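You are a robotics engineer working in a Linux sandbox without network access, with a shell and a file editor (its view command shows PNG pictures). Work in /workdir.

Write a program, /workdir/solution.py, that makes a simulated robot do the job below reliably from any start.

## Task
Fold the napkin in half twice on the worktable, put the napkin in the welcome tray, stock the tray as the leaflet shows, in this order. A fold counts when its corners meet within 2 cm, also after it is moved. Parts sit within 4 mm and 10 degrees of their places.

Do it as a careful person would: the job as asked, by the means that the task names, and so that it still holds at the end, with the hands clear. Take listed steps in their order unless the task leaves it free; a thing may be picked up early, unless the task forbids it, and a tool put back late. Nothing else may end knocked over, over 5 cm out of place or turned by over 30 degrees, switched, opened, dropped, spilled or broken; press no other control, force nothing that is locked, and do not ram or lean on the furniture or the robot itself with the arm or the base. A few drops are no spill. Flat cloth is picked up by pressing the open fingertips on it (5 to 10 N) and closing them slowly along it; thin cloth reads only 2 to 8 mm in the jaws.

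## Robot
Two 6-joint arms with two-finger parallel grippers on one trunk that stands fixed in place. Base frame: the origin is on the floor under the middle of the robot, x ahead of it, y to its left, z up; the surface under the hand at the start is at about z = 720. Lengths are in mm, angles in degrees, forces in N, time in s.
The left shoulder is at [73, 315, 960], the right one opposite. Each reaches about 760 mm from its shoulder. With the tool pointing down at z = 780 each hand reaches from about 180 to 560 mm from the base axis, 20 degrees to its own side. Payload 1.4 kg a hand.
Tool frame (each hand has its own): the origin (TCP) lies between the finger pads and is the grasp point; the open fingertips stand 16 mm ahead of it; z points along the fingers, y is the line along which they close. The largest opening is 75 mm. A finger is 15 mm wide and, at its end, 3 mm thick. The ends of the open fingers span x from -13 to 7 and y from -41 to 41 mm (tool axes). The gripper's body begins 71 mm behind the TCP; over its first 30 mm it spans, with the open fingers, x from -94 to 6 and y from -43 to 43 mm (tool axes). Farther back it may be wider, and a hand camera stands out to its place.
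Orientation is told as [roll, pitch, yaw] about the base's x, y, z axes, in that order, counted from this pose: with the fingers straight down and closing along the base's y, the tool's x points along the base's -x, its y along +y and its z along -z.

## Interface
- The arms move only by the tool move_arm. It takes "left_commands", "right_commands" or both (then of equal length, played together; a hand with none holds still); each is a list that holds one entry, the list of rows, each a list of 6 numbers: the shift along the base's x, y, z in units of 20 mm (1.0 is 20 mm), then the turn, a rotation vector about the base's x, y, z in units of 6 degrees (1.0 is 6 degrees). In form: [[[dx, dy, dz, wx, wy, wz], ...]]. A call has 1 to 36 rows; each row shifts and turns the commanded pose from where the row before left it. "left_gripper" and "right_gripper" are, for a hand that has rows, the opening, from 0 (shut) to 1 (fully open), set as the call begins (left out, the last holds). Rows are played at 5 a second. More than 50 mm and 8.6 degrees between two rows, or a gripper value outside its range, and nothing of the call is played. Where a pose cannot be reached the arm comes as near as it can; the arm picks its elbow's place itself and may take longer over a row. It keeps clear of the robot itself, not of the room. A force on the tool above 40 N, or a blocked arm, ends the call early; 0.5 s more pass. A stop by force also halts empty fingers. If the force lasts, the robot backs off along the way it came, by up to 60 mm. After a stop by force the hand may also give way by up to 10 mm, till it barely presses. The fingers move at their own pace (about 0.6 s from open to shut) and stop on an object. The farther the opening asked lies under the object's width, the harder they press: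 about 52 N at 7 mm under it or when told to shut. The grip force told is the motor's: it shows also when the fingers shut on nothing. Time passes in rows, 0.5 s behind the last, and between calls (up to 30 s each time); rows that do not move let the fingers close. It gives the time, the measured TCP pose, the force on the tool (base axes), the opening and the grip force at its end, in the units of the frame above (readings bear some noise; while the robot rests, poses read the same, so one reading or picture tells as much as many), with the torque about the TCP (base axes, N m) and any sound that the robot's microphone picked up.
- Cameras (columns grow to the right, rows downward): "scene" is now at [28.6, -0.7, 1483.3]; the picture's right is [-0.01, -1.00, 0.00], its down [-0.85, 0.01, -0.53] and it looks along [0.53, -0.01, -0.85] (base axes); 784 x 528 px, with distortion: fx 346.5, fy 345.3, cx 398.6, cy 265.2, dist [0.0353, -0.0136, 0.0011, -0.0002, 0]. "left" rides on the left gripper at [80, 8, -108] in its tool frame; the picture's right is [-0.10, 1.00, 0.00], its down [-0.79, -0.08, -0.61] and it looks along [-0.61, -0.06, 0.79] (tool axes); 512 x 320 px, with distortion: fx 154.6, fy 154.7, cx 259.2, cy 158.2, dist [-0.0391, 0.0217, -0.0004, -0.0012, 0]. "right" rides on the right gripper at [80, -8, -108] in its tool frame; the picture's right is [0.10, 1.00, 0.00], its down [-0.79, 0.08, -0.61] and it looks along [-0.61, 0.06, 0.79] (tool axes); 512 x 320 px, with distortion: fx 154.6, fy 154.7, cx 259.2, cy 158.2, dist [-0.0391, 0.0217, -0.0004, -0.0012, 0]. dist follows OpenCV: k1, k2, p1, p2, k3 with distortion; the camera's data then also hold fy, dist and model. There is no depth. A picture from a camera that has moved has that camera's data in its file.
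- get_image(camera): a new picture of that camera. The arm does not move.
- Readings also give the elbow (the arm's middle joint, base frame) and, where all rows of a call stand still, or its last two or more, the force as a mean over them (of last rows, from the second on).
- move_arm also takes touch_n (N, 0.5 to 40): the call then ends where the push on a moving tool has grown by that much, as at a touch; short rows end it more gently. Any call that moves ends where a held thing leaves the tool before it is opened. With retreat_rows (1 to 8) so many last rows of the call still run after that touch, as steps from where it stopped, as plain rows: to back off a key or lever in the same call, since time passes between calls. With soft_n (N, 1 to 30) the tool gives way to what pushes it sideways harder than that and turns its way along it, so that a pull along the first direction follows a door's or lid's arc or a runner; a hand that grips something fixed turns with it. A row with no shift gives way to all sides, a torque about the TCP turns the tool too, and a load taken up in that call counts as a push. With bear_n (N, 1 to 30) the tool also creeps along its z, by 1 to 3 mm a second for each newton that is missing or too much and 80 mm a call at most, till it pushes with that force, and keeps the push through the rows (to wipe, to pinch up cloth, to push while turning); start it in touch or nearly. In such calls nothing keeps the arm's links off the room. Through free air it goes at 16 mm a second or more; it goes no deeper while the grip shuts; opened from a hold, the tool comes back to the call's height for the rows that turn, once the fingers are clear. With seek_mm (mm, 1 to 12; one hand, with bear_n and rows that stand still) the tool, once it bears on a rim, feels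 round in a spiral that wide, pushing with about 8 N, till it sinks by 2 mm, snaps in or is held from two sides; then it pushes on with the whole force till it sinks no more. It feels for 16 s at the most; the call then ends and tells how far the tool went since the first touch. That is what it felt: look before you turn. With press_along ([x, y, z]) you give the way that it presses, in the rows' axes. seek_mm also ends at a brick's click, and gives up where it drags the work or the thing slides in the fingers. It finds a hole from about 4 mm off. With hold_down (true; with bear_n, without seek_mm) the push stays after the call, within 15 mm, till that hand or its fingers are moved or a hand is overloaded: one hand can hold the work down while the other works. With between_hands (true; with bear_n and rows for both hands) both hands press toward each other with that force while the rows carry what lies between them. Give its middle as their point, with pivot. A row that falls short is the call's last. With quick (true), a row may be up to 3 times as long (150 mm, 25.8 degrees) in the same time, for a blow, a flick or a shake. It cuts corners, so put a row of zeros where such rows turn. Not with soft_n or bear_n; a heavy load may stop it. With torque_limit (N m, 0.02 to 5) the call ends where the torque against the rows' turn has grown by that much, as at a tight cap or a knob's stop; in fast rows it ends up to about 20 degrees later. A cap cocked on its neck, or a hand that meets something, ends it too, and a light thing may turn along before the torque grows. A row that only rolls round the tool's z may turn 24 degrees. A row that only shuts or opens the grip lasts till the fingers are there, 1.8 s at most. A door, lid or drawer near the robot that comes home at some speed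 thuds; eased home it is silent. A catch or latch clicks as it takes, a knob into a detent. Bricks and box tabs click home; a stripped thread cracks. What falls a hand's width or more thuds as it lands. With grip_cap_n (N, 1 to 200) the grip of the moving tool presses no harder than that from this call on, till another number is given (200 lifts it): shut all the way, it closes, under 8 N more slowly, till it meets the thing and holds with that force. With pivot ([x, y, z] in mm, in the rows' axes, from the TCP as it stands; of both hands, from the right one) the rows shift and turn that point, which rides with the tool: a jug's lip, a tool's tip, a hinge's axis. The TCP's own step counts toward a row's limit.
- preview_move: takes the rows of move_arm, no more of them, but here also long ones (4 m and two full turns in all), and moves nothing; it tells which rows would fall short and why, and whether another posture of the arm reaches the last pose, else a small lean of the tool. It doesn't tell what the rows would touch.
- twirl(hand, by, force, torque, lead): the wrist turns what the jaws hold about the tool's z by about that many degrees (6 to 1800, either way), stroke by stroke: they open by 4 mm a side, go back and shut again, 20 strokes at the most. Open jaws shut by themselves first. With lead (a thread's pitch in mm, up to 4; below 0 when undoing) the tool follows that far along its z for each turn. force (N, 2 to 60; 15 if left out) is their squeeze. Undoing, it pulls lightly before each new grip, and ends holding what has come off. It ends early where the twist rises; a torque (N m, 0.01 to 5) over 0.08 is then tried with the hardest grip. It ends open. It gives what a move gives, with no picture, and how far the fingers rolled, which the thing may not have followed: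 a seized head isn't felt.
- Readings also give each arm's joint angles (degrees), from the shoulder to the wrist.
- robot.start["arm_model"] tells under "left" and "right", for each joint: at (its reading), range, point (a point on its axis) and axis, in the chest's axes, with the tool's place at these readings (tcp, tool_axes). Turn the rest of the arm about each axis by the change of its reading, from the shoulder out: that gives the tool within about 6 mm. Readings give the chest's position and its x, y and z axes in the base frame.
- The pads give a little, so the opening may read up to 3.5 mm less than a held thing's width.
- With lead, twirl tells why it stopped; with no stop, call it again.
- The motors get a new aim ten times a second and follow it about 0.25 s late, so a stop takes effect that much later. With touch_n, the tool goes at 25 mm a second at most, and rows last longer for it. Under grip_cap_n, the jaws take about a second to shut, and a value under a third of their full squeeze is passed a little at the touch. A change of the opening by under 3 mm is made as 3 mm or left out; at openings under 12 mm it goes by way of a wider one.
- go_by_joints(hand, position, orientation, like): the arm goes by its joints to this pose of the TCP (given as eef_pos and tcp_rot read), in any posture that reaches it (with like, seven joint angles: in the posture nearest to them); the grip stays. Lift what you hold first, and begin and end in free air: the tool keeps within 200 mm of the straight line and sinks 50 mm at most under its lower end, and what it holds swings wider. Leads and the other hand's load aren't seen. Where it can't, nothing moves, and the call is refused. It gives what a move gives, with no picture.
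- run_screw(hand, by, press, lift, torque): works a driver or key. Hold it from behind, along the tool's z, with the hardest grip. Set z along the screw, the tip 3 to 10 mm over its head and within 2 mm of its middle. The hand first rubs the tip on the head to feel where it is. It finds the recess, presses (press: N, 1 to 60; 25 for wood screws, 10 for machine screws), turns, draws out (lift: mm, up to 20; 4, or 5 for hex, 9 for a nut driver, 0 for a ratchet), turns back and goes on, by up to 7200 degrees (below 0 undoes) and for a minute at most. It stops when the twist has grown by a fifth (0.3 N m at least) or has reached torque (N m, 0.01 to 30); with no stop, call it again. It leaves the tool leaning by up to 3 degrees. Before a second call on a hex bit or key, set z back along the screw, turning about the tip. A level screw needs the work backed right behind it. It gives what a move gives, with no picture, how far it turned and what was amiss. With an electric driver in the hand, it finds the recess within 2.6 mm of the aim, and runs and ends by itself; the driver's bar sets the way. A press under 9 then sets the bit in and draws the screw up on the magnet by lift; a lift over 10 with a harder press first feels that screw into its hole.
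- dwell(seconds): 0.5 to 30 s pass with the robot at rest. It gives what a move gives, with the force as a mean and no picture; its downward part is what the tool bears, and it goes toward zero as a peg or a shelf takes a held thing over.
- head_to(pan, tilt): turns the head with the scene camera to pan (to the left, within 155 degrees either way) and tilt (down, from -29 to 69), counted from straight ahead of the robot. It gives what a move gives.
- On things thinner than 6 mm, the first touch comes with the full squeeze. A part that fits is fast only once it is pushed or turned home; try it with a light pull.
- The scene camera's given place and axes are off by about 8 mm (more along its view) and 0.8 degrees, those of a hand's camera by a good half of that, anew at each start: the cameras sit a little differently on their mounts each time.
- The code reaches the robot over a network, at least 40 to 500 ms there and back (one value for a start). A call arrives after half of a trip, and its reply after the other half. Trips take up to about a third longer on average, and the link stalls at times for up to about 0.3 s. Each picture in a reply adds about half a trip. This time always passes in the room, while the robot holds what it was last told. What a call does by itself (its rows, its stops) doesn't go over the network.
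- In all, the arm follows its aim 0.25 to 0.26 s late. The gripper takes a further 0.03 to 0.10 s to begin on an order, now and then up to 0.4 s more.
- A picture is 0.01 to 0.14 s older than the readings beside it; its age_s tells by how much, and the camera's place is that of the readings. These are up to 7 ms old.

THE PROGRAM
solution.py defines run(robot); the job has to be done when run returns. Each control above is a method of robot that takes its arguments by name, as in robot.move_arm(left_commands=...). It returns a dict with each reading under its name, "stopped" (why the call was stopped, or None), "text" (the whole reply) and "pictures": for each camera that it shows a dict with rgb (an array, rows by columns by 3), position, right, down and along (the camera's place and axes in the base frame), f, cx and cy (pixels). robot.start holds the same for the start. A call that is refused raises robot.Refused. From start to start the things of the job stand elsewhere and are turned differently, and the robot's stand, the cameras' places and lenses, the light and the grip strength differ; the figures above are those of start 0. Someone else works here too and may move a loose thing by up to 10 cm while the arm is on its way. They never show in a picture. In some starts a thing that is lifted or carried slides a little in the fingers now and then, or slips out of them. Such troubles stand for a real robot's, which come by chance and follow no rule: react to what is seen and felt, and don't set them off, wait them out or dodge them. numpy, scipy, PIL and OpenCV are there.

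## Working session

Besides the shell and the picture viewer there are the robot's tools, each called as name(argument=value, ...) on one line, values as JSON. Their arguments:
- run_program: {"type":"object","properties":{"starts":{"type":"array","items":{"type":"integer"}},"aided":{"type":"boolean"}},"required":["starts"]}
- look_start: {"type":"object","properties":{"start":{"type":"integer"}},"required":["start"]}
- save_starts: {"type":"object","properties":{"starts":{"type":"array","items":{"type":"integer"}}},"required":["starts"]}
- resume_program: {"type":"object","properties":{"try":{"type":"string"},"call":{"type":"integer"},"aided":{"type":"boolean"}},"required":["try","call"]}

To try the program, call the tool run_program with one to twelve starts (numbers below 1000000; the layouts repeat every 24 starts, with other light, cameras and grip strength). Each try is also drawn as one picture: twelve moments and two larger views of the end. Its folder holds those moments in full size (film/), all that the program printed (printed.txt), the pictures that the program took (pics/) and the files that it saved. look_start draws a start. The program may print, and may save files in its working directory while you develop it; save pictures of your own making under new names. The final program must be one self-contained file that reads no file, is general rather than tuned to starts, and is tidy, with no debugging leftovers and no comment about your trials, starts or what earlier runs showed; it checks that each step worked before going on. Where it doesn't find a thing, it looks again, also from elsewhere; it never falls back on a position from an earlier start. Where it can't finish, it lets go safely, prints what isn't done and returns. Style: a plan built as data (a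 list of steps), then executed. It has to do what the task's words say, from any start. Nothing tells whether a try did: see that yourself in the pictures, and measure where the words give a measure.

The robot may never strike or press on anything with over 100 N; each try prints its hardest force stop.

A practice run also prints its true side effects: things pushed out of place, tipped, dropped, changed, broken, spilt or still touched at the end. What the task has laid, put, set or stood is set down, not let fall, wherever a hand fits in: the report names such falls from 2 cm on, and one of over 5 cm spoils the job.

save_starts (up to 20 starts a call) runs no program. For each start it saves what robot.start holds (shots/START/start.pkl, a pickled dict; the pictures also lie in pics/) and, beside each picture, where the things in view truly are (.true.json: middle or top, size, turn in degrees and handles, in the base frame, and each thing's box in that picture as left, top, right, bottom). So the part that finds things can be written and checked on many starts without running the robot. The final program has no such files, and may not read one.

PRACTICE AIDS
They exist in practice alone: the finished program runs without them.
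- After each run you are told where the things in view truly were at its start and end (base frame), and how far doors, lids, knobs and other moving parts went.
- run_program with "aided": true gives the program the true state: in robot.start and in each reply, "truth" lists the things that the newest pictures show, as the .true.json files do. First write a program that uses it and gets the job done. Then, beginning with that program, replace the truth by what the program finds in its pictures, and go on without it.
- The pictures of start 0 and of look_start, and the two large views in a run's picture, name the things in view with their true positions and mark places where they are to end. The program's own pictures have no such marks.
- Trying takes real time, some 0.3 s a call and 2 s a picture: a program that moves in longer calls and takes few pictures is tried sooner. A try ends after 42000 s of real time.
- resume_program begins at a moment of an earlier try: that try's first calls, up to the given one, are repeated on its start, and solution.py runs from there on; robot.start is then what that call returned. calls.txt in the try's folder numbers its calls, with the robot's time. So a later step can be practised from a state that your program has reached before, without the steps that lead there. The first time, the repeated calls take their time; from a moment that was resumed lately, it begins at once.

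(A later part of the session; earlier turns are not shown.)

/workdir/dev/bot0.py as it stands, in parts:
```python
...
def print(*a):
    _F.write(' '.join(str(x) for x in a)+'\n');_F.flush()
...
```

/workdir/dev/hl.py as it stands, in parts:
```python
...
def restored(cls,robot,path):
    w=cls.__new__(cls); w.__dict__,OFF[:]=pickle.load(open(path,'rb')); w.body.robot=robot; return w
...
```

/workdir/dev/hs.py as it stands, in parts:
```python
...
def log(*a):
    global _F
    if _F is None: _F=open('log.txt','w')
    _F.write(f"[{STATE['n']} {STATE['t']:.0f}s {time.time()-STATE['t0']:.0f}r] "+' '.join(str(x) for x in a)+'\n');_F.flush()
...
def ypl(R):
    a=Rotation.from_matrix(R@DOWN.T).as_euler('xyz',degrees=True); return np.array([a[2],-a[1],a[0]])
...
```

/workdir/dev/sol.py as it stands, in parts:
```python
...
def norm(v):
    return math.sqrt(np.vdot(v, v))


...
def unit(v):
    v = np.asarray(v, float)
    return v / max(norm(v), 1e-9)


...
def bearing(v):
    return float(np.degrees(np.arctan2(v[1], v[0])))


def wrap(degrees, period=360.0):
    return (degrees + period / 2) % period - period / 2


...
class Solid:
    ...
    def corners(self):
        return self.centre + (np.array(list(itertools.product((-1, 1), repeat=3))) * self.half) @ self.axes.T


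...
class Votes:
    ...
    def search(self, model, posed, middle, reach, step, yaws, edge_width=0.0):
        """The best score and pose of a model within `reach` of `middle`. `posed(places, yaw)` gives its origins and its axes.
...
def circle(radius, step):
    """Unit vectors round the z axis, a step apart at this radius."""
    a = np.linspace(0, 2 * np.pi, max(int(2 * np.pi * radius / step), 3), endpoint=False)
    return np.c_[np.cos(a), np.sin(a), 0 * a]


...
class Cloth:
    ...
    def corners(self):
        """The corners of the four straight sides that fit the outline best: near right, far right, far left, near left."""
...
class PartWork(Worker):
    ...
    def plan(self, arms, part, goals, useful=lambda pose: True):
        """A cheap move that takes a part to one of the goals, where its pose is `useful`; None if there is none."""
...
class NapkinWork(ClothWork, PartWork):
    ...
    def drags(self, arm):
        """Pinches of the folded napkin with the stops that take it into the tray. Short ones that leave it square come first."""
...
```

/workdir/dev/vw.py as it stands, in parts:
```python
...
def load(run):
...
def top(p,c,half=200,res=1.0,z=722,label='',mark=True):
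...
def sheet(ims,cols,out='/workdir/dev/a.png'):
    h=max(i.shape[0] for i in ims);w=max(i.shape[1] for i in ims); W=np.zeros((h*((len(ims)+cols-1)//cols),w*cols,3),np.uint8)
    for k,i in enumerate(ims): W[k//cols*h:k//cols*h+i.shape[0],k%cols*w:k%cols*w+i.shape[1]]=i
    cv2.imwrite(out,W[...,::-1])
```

View /workdir/dev/a.png

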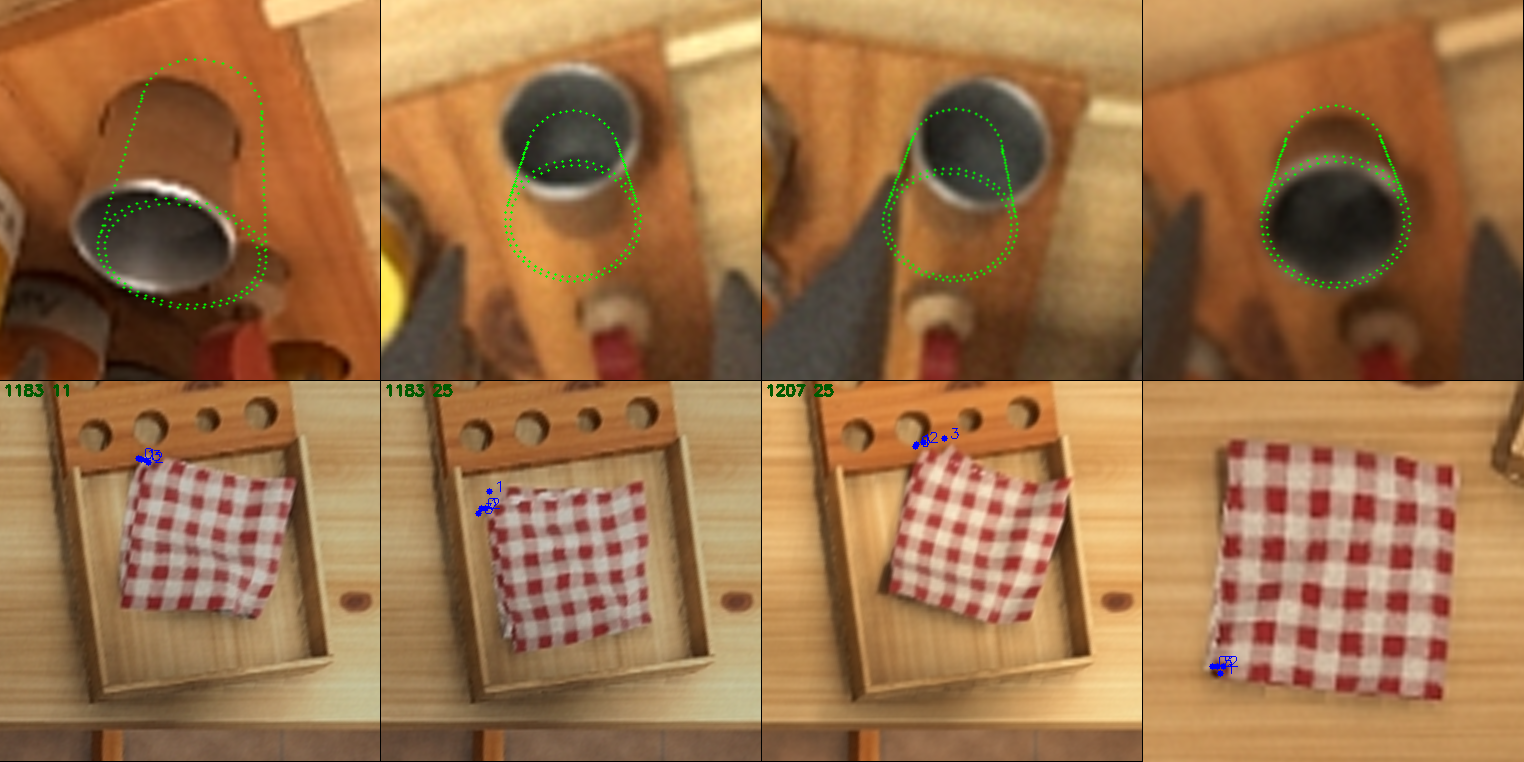

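```bash
cd /workdir/dev; for f in $(grep -l "'anchor'" ../runs/1[23]*/log.txt); do echo "== $f"; grep -B3 -A12 "'anchor', 3" $f | grep -v -E "look|OBSERVE|SAVED" | cut -c1-170 | head -24; done | head -100; cat src/c_arms.py | sed -n '/^class Body/,$p'
```

```text
== ../runs/121_start960/log.txt
[1 0s 193r] RES -58.658717562868226 1.0 20 78.78634538724296 25 26.941323599962203
[3 0s 195r] RES start 10 [ 1. -9. -7.  0.] [3. 1. 1. 0.] [5. 2. 2. 0.] 19.8
[9 444s 223r] NOTE ('anchor', 36.5, np.float64(-3.1))
[10 446s 233r] NOTE ('anchor', 16.3, np.float64(-6.3))
[11 448s 245r] NOTE ('anchor', 2.7, np.float64(-4.7))
[12 449s 253r]   grip right 2.7 23.7N nib [499.9  25.2 725. ] [78.4 26.6 -2. ] F [3.5 0.5 0.2]
[15 451s 264r] RES hang 10 [3. 2. 1. 0.] [-1.  8.  7.  0.] [5. 2. 2. 0.] 2.7
[18 458s 305r] RES rim 10 [5. 2. 2. 0.] [-3.  7.  6.  0.] [3. 1. 0. 0.] 2.7
[21 462s 331r] RES down 8 [3. 2. 1. 0.] [-1.  7.  5.  0.] [4. 1. 1. 0.] 2.7
[22 464s 337r]   grip right 25.5 0.0N nib [ 571.2 -344.9  734.9] [29.2 19.3  6.3] F [ 0.1 -0.3  2.5]
[26 472s 350r] CLOTH area 0.26 sides [151. 154. 144. 152.] blunt [6. 9. 6. 3.] gaps [6, 2, 5, 8, 7, 7] xy 8 z [15, 10, 11, 12]
[26 472s 350r] RES end 8
== ../runs/122_start1056/log.txt
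[161 382s 1080r] DID first False gaps [55, 7, 97, 40, 45, 92] xy 97 z [1, 6, 6, 1]
[161 382s 1080r] PLAN 4 [('r', array([498.,  -7., 720.]), 85, 15)]
[169 401s 1128r] NOTE ('anchor', 35.9, np.float64(-1.4))
[170 403s 1135r] NOTE ('anchor', 16.9, np.float64(-6.0))
[171 405s 1149r] NOTE ('anchor', 2.3, np.float64(-7.2))
[172 406s 1160r]   grip right 2.3 22.2N nib [478.6  -6.8 726.3] [85.2 15.3 -1.5] F [5.2 1.9 1. ]
[174 408s 1171r]   STAGE 4 lifted gaps [61, 10, 96, 41, 45, 95] xy 96 z [1, 6, 7, 1] [2.3]
[178 415s 1211r]   STAGE 4 hang gaps [81, 46, 61, 19, 32, 99] xy 97 z [41, 60, 63, 41] [2.3]
[180 423s 1254r]   grip right 30.4 0.0N nib [490.5  -0.8 726.3] [85.7 26.2  5.1] F [ 4.9  2.8 -0.8]
[184 434s 1271r] CLOTH area 0.25 sides [138. 154. 149. 142.] blunt [8. 4. 9. 5.] gaps [74, 20, 68, 8, 16, 82] xy 79 z [1, 22, 8, 1]
[184 434s 1271r] DID fold_again False gaps [74, 20, 68, 8, 16, 82] xy 79 z [1, 22, 8, 1]
[185 434s 1274r] CLOTH area 0.25 sides [138. 154. 149. 142.] blunt [9. 5. 9. 5.] gaps [74, 20, 68, 8, 16, 82] xy 79 z [1, 22, 8, 1]
== ../runs/122_start1061/log.txt
[138 317s 941r] PLAN 4 [('r', array([519.,  33., 720.]), 98, 35)]
[147 338s 984r] NOTE ('anchor', 34.6, np.float64(-3.9))
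[148 340s 991r] NOTE ('anchor', 16.4, np.float64(-3.6))
[149 341s 998r] NOTE ('anchor', 0.0, np.float64(-6.4))
[150 343s 1003r]   grip right 0.0 21.7N nib [498.6  27.2 726.9] [98.5 38.8 -0.3] F [6.8 2.3 0.4]
[152 344s 1008r]   STAGE 4 lifted gaps [45, 45, 7, 3, 43, 47] xy 47 z [1, 3, 1, 2] [0.0]
[154 347s 1011r]   grip right 26.0 0.0N nib [518.8  31.5 735.7] [97.7 35.4  0.4] F [ 0.4 -0.9  0.2]
[155 348s 1015r] TROUBLE the napkin is not in the fingers ['g', 'put_in_tray', 'pinch', 'check_held']
[158 357s 1025r] CLOTH area 0.26 sides [153. 150. 147. 152.] blunt [12. 11.  9.  8.] gaps [45, 45, 7, 3, 43, 47] xy 47 z [1, 3, 1, 2]
[158 357s 1025r] PLAN 6 [('r', array([518.,  30., 720.]), 98, 35)]
[167 377s 1069r] NOTE ('anchor', 35.0, np.float64(-2.5))
[168 379s 1077r] NOTE ('anchor', 17.3, np.float64(-5.6))
[169 381s 1091r] NOTE ('anchor', 6.0, np.float64(-5.5))
[170 382s 1099r]   grip right 6.0 20.3N nib [497.7  25.4 726.3] [97.9 37.1 -0.8] F [6.8 2.5 1.8]
[172 384s 1112r]   STAGE 4 lifted gaps [45, 44, 8, 2, 43, 46] xy 46 z [1, 3, 1, 2] [1.8]
[176 398s 1205r]   grip right 25.8 0.0N nib [ 545.3 -345.4  735.8] [32.7 11.8  7.6] F [ 0.3 -0.7 -0.5]
[180 406s 1222r] CLOTH area 0.27 sides [160. 156. 164. 133.] blunt [12. 10. 25.  6.] gaps [38, 44, 5, 11, 37, 46] xy 46 z [16, 10, 8, 12]
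[180 406s 1222r] DID put_in_tray True gaps [38, 44, 5, 11, 37, 46] xy 46 z [16, 10, 8, 12]
[183 416s 1235r] SIGHT flask err [ 0.9 -0.7 -0.8] tilt 91/90 moved [ 0.3  1.3 -0.8] score 2607 fit 0.73
[187 423s 1240r] PICK left flask ypl [91.2  9.4 -0. ] w 40 pad 0.0 open 64 cost 0.7 err [ 1.3  0.3 -3.8] goal None [409.3 113.9 740. ]
== ../runs/122_start1063/log.txt
[189 428s 1108r] DID first False gaps [65, 55, 15, 4, 51, 69] xy 69 z [2, 1, 1, 3]
[189 428s 1108r] PLAN 5 [('r', array([547., -11., 720.]), 89, 30)]
[197 446s 1148r] NOTE ('anchor', 34.8, np.float64(0.3))
[198 448s 1158r] NOTE ('anchor', 19.7, np.float64(-3.9))
[199 449s 1166r] NOTE ('anchor', 1.6, np.float64(-6.0))
[200 451s 1174r]   grip right 1.6 30.6N nib [527.8 -15.  722. ] [88.2 30.8 -0.7] F [6.6 1.7 1.1]
[202 452s 1184r]   STAGE 4 lifted gaps [60, 51, 15, 6, 47, 65] xy 65 z [3, 1, 1, 3] [1.6]
[206 459s 1214r]   STAGE 4 hang gaps [19, 25, 23, 3, 25, 20] xy 25 z [35, 37, 40, 38] [1.6]
[208 467s 1253r]   grip right 29.7 0.1N nib [526.6 -24.3 738. ] [86.  37.3  7.6] F [-3.8 -0.9 -0.2]
[212 478s 1264r] CLOTH area 0.26 sides [152. 152. 148. 145.] blunt [6. 3. 8. 5.] gaps [11, 10, 11, 7, 10, 17] xy 16 z [4, 2, 1, 5]
[212 478s 1264r] DID fold_again True gaps [11, 10, 11, 7, 10, 17] xy 16 z [4, 2, 1, 5]
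[212 478s 1265r] PLAN 6 [('r', array([542., -39., 720.]), 97, 30)]
[221 497s 1317r] NOTE ('anchor', 34.3, np.float64(1.1))
[222 499s 1326r] NOTE ('anchor', 16.5, np.float64(-3.3))
[223 501s 1339r] NOTE ('anchor', 2.2, np.float64(-3.5))
[224 502s 1346r]   grip right 2.2 23.4N nib [521.  -42.3 724.3] [95.8 31.5 -0. ] F [5.9 1.7 0.8]
[226 503s 1357r]   STAGE 4 lifted gaps [11, 11, 12, 7, 11, 17] xy 17 z [5, 2, 1, 5] [2.2]
[230 520s 1483r]   grip right 25.9 0.2N nib [ 496.1 -548.9  735.5] [41.3  6.2  1.3] F [ 2.7 -2.7 -0.5]
[234 529s 1500r] CLOTH area 0.27 sides [153. 150. 161. 145.] blunt [4. 1. 5. 6.] gaps [5, 6, 14, 5, 10, 11] xy 14 z [10, 8, 7, 12]
[234 529s 1500r] DID put_in_tray False gaps [5, 6, 14, 5, 10, 11] xy 14 z [10, 8, 7, 12]
[235 529s 1503r] CLOTH area 0.27 sides [153. 150. 161. 144.] blunt [4. 2. 5. 6.] gaps [5, 6, 14, 5, 10, 11] xy 14 z [10, 8, 7, 12]
[235 529s 1503r] PLAN 7 [('r', array([ 385., -477.,  729.]), 0, 0)]
--
[386 881s 2489r] DID first False gaps [14, 25, 53, 78, 60, 74] xy 77 z [15, 7, 1, 6]
== ../runs/122_start1065/log.txt
[174 405s 1058r] DID first False gaps [63, 33, 35, 15, 28, 67] xy 65 z [1, 1, 1, 15]
[174 405s 1058r] PLAN 4 [('r', array([540.,   2., 720.]), 84, 30)]
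[179 420s 1093r] NOTE ('anchor', 36.4, np.float64(-4.9))
[180 421s 1102r] NOTE ('anchor', 16.7, np.float64(-6.4))
[181 423s 1114r] NOTE ('anchor', 2.0, np.float64(-6.4))
[182 425s 1120r]   grip right 2.0 21.5N nib [523.7   1.9 725.5] [84.6 31.3 -1.7] F [ 1.4  0.3 -0.9]
[184 426s 1131r]   STAGE 4 lifted gaps [59, 32, 34, 16, 26, 65] xy 63 z [1, 1, 1, 15] [2.0]
[188 433s 1166r]   STAGE 4 hang gaps [19, 74, 65, 12, 67, 22] xy 74 z [36, 35, 46, 44] [2.0]
[190 441s 1205r]   grip right 29.9 0.0N nib [527.3 -21.6 735.7] [81.  36.9  8.5] F [4.9 1.3 0.3]
[194 451s 1221r] CLOTH area 0.26 sides [159. 135. 155. 143.] blunt [ 9.  8. 13.  9.] gaps [40, 36, 15, 15, 32, 45] xy 42 z [5, 2, 1, 18]
[194 451s 1221r] DID fold_again False gaps [40, 36, 15, 15, 32, 45] xy 42 z [5, 2, 1, 18]
[195 451s 1224r] CLOTH area 0.26 sides [158. 135. 156. 144.] blunt [ 9.  7. 13.  9.] gaps [40, 36, 15, 15, 32, 45] xy 42 z [5, 2, 1, 18]
== ../runs/122_start1070/log.txt
[348 927s 2876r] DID first False gaps [48, 16, 26, 43, 43, 11] xy 48 z [1, 5, 1, 1]
[348 927s 2876r] PLAN 13 [('r', array([502.,  16., 720.]), 97, 15)]
[357 950s 2932r] NOTE ('anchor', 33.9, np.float64(2.1))
[358 952s 2938r] NOTE ('anchor', 18.5, np.float64(0.3))
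[359 953s 2945r] NOTE ('anchor', 0.0, np.float64(-2.9))
[360 955s 2952r]   grip right 0.0 2.7N nib [475.8  13.2 725.8] [95.8 14.9 -0. ] F [5.4 3.2 1. ]
[362 956s 2958r]   STAGE 4 lifted gaps [48, 15, 27, 43, 43, 12] xy 47 z [1, 7, 1, 1] [0.0]
[364 959s 2960r]   grip right 30.0 0.1N nib [501.6  16.6 745.5] [96.3 14.9  0.1] F [-8.5 -5.9  1.3]
[365 961s 2962r] TROUBLE the napkin is not in the fingers ['fold_again', 'lay', 'pinch', 'check_held']
[368 970s 2971r] CLOTH area 0.23 sides [148. 152. 137. 126.] blunt [ 8. 17.  3.  3.] gaps [48, 15, 27, 43, 43, 12] xy 47 z [1, 7, 1, 1]
[369 970s 2974r] CLOTH area 0.23 sides [147. 152. 138. 126.] blunt [ 8. 16.  3.  3.] gaps [48, 15, 27, 43, 43, 12] xy 47 z [1, 7, 1, 1]
[369 970s 2974r] PLAN 15 [('l', array([400.,  54., 723.]), 0, 0)]
== ../runs/122_start1072/log.txt
[160 373s 1118r] DID first False gaps [43, 54, 15, 8, 51, 45] xy 54 z [1, 3, 1, 6]
class Body:
    """The robot: moves in true poses, and pictures with their true cameras."""

    def __init__(self, robot):
        self.robot = robot
        self.left, self.right = Arm('left', robot.start), Arm('right', robot.start)
        self.arms = (self.left, self.right)

    def call(self, control, **arguments):
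        try:
            reply = getattr(self.robot, control)(**arguments)
        except self.robot.Refused as refusal:
            raise Trouble(f'{control} was refused: {refusal}')
        if 'left_eef_pos' in reply:
            for arm in self.arms:
                arm.update(reply)
        return reply

    def picture(self, camera):
        return View(self.call('get_image', camera=camera)['pictures'][camera])

    def play(self, tracks, pace=35.0, rest=1, grips=None, push=None, bear=None, pressing=False, loaded=False, **options):
        """Plays joint tracks together, at about `pace` mm a row. Returns why they ended early, if they did.

        The forces in `push` are built up in the rows of `rest`. With `pressing` a push that the hands already exert is kept.
        `loaded` hands may be held back by what they touch.
        """
        efforts = {arm: arm.effort(track, pace) for arm, track in tracks.items()}
        n = int(np.ceil(1.2 * max(e[-1] for e in efforts.values())))
        t = np.linspace(0, 1, n + 1)
        t = np.r_[t - 0.1 * np.sin(2 * np.pi * t) * min(1, 6 / n), np.ones(rest)]
        paths = {arm: resampled(track, efforts[arm], t * efforts[arm][-1]) for arm, track in tracks.items()}
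        commands = {arm: arm.commands(path, pressing, bear) for arm, path in paths.items()}
        if push is not None:
            for arm, c in commands.items():
                c[-rest:] += np.linspace(0, 1, rest + 1)[1:, None] * arm.strain(tracks[arm][-1], push[arm])
        while True:
            rows = {arm: rows_between([arm.chain.pose(q) for q in c]) for arm, c in commands.items()}
            too_long = np.flatnonzero(np.any([(np.linalg.norm(r[:, :3], axis=1) > 2.4) | (np.linalg.norm(r[:, 3:], axis=1) > 1.4)
                                              for r in rows.values()], axis=0))
            if not len(too_long):
                break
            commands = {arm: np.insert(c, too_long + 1, (c[too_long] + c[too_long + 1]) / 2, axis=0) for arm, c in commands.items()}
        count = len(next(iter(rows.values())))
        for part in np.array_split(np.arange(count), (count + 35) // 36):
            arguments = {arm.name + '_commands': [r[part].tolist()] for arm, r in rows.items()}
            arguments.update({arm.name + '_gripper': float(np.clip(g / FULL_OPENING, 0, 1)) for arm, g in (grips or {}).items() if arm in tracks})
            reply = self.call('move_arm', **arguments, **options)
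            if reply['stopped'] or 'out of reach' in reply['text']:
                for arm in tracks:
                    arm.lag = np.zeros(6)
                return reply['stopped'] or SHORT
        for arm in tracks:
            arm.lag = commands[arm][-1] - arm.q
            if not pressing and not loaded and bear is None:
                steps = np.diff(paths[arm][max(n - 4, 0):n + 1], axis=0)
                last = steps.sum(0)
                sure = (np.abs(last) > np.radians(1.0)) & (np.abs(steps).sum(0) < 1.01 * np.abs(last))
                give = np.radians(0.3)
                middle, half = np.where(sure, np.sign(last) * SLACK, 0), np.where(sure, give, SLACK + give)
                arm.lag = np.clip(arm.lag, middle - half, middle + half)
        return None

    def follow(self, tracks, **options):
        """Plays joint tracks that have to run to about their end."""
        for _ in range(3):
            why = self.play(tracks, **options)
            if why != SHORT:
                break
            if all(norm(arm.chain.pose(track[-1])[0] - arm.read[0]) < 25 for arm, track in tracks.items()):
                return
            passed = {arm: min(np.abs(track - arm.q).max(1).argmin() + 1, len(track) - 1) for arm, track in tracks.items()}
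            tracks = {arm: arm.along_joints(*track[passed[arm]:]) for arm, track in tracks.items()}
        if why:
            raise Trouble(why)

    def move(self, ways, **options):
        """Straight moves through poses, for one arm or both."""
        self.follow({arm: arm.along_line(*poses) for arm, poses in ways.items()}, **options)

    def settle(self, goals, within=1.0, rounds=4, upright=0.5, degrees=1.5):
        """Small moves until the hands are at their goals. `upright` weighs errors in height."""
        stiffness = np.r_[1, 1, upright, [np.degrees(within / degrees)] * 3]
        for _ in range(rounds):
            errors = {arm: np.r_[goal[0] - arm.pose[0], turn_of(goal[1] @ arm.pose[1].T)] * stiffness
                      for arm, goal in goals.items()}
            commands = {arm: arm.fine_command(goals[arm], stiffness) for arm, e in errors.items()
                        if max(norm(e[:3]), norm(e[3:])) > within}
            arguments = {}
            for arm, command in commands.items():
                path = np.linspace(arm.q + arm.lag, command, 3)
                if np.abs(path[-1] - path[0]).max() > 1e-4:
                    rows = rows_between([arm.chain.pose(q) for q in path[[0, 1, 2, 2]]])
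                    arguments[arm.name + '_commands'] = [rows.tolist()]
            if not arguments:
                return
            stopped = self.call('move_arm', **arguments)['stopped']
            for arm, command in commands.items():
                arm.lag = np.zeros(6) if stopped else np.clip(command - arm.q, -2 * SLACK, 2 * SLACK)

    def grip(self, openings, rows=2, **options):
        arguments = {}
        for arm, opening in openings.items():
            arguments[arm.name + '_commands'] = [[[0.0] * 6] * rows]
            arguments[arm.name + '_gripper'] = float(np.clip(opening / FULL_OPENING, 0, 1))
        reply = self.call('move_arm', **arguments, **options)
        for arm in openings if reply['stopped'] else ():
            arm.lag = np.zeros(6)
        return reply

    def bear_down(self, arm, force, rows, **options):
        """Lets a hand sink till it pushes with a force."""
        reply = self.call('move_arm', **{arm.name + '_commands': [[[0.0] * 6] * rows]}, bear_n=force, press_along=[0, 0, -1], **options)
        arm.lag = np.zeros(6)
        return reply

    def look(self, arm, table, covered):
        """A hand's picture with its true camera. Its match with the map teaches the arm where it is."""
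        given = self.picture(arm.name)
        R = given.R @ arm.camera.R.T
        read = given.p - R @ arm.camera.p, R
        if arm.opening > FULL_OPENING - 0.5 and len(arm.backdrops) < 16:
            arm.fit_mount(given.rgb)
        guess = arm.view_from(arm.to_true(read), given)
        settled = len(arm.fixes) > 2
        view, fit, spread = table.locate(guess, covered, not arm.fixes)
        if arm.fixes and fit < 0.6:
            view, fit, spread = max((view, fit, spread), table.locate(guess, covered, True), key=lambda match: match[1])
        close = norm(view.p - guess.p) < (25 if fit > 0.7 else 11) and angle_between(view.R, guess.R) < 3
        self.last_fit = fit, view, guess, spread
        if fit > 0.62 and (close or not settled or fit > 0.8):
            arm.fixes.append((read, view, spread * (0.3 / (1.1 - fit)) ** -2))
            arm.weights = None
        return arm.view_from(arm.to_true(read), given)
```

```bash
cd /workdir/dev; cat > t231.py <<'E'
from vw import *
import hl,os,re
np.set_printoptions(precision=0,suppress=True); ims=[]
for d in sorted(glob.glob('/workdir/runs/122_*')+glob.glob('/workdir/runs/13[12]_*')):
    L=open(d+'/log.txt').read()
    if not re.search('DID put_in_tray|RES tray',L): continue
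    P=load(os.path.basename(d)); S=[p for p in P if p['tag']=='scene' and p.get('cloth') is not None]
    for i,p in enumerate(S):
        if p.get('what')!='put_in_tray': continue
        g=p['grips'][0]; K=p['cloth'].corners(); k=np.linalg.norm(K-g,axis=1).argmin(); u=unit(K[k]-K[k-2]); t=p['tray']
        F=[f for f in glob.glob(d+'/put_in_tray_*.pkl') if 0<p['n']-int(f.split('_')[-1][:-4])<40]
        op=[m for m in re.findall(r"\[(\d+) .*grip right ([\d.]+) ([\d.]+)N",L) if p['n']-16<int(m[0])<p['n']]
        print(d[-4:],p['n'],f'tip beyond nib {(K[k]-g)@u:.0f} heading {bearing(u):.0f} askew {wrap(bearing(u)-t.yaw-45,90):.0f} mid',(p['cloth'].middle-t.bed)@t.axes,op)
        im=top(p,t.bed+[0,110,0],250,1.3,726,label=d[-4:])
        if F:
            w=hl.restored(Job,None,F[0]); pin,plan=next(w.drags(w.right)); pts=np.array([s[w.right][0] for s in plan]); print('   way',bearing(pts[-3]-pts[-5]).__round__(),'pred',round(bearing(pts[-1]-t.bed)),'start',round(bearing(-pin[w.right].anchor)),hl.ypl(plan[0][w.right][1]),hl.ypl(plan[-1][w.right][1]))
            c=t.bed+[0,110,0]
            for k in pts: cv2.circle(im,(int((c[1]+250-k[1])/1.3),int((c[0]+250-k[0])/1.3)),2,(0,160,0),-1)
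        ims.append(im)
sheet(ims,4)
E
python t231.py; grep -E "^2(4[0-9]|5[0-2]) " ../runs/132_start1207/calls.txt | cut -c1-200 | head; grep -A12 "RES packet" ../runs/132_start1207/log.txt | cut -c1-170
```

```text
1061 180 tip beyond nib 26 heading -36 askew 9 mid [16. 22. -6.] [('170', '6.0', '20.3'), ('176', '25.8', '0.0')]
   way -40 pred -49 start 18 [90. 35.  0.] [32. -3. 20.]
1063 234 tip beyond nib 43 heading -34 askew 3 mid [ 31. -11.  -6.] [('224', '2.2', '23.4'), ('230', '25.9', '0.2')]
   way -25 pred -49 start 7 [87. 30. -0.] [40. -0. 20.]
1183 229 tip beyond nib 12 heading -141 askew -14 mid [14. 30. -6.] [('221', '1.8', '23.6'), ('225', '25.8', '0.0')]
   way -139 pred -124 start -52 [35. 10. -0.] [-34.  -0.  20.]
1183 495 tip beyond nib 21 heading -131 askew -3 mid [-3.  7. -6.] [('487', '2.8', '22.8'), ('491', '25.6', '0.1')]
   way -146 pred -124 start -46 [42. -0.  0.] [-34.  -0.  20.]
1207 255 tip beyond nib 25 heading -150 askew -23 mid [25. 29. -6.] [('247', '3.0', '24.0'), ('251', '25.8', '0.0')]
   way -139 pred -124 start -52 [35. 10.  0.] [-34.  -0.  20.]
240 617.0 s move_arm
241 618.5 s move_arm
242 620.0 s move_arm
243 622.1 s move_arm
244 624.0 s move_arm
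245 625.8 s move_arm
246 628.0 s move_arm
247 629.7 s move_arm
248 631.3 s move_arm
249 637.5 s move_arm
[236 603s 1632r] RES packet True 27 [141. 159. 152. 148.] [ 6.  1. 10.  9.]
[236 603s 1632r] SAVED put_in_tray_236 after call 236
[236 603s 1633r] PLAN 4 [('r', array([519., -76., 720.]), 38, 10)]
[238 613s 1641r]   look right fit 0.78 innov [ 0.4 -2.4 -3. ] [-0.1 -0.4  0.2] resid [-0.  -0.1 -0.1] at [522.  -74.1 800.9] [38.9 10.1 -0.4] mount [ 7.6  2.  -6.3] 0.97
[244 624s 1679r] NOTE ('anchor', 37.2, np.float64(-0.7))
[245 626s 1689r] NOTE ('anchor', 16.0, np.float64(-2.7))
[246 628s 1703r] NOTE ('anchor', 3.0, np.float64(-4.2))
[247 630s 1712r]   grip right 3.0 24.0N nib [508.1 -59.5 723.1] [38.3 10.6 -1.7] F [7.4 1.5 6.6]
[251 646s 1808r]   grip right 25.8 0.0N nib [ 402.5 -541.9  734.9] [-33.4   0.1  19.4] F [ 0.5 -0.2  0.1]
[255 652s 1819r] OBSERVE cpu 1.4 tray [0.9 0.2] -0.3 [509.0, -467.0] -82.0
[255 652s 1819r] CLOTH area 0.27 sides [146. 160. 151. 149.] blunt [13.  2. 10.  7.] gaps [2, 18, 6, 25, 7, 25] xy 24 z [22, 24, 25, 28]
[255 652s 1819r] RES tray False 25 [146. 160. 151. 149.] [13.  2. 10.  7.]
[255 652s 1819r] SAVED spread_255 after call 255
```

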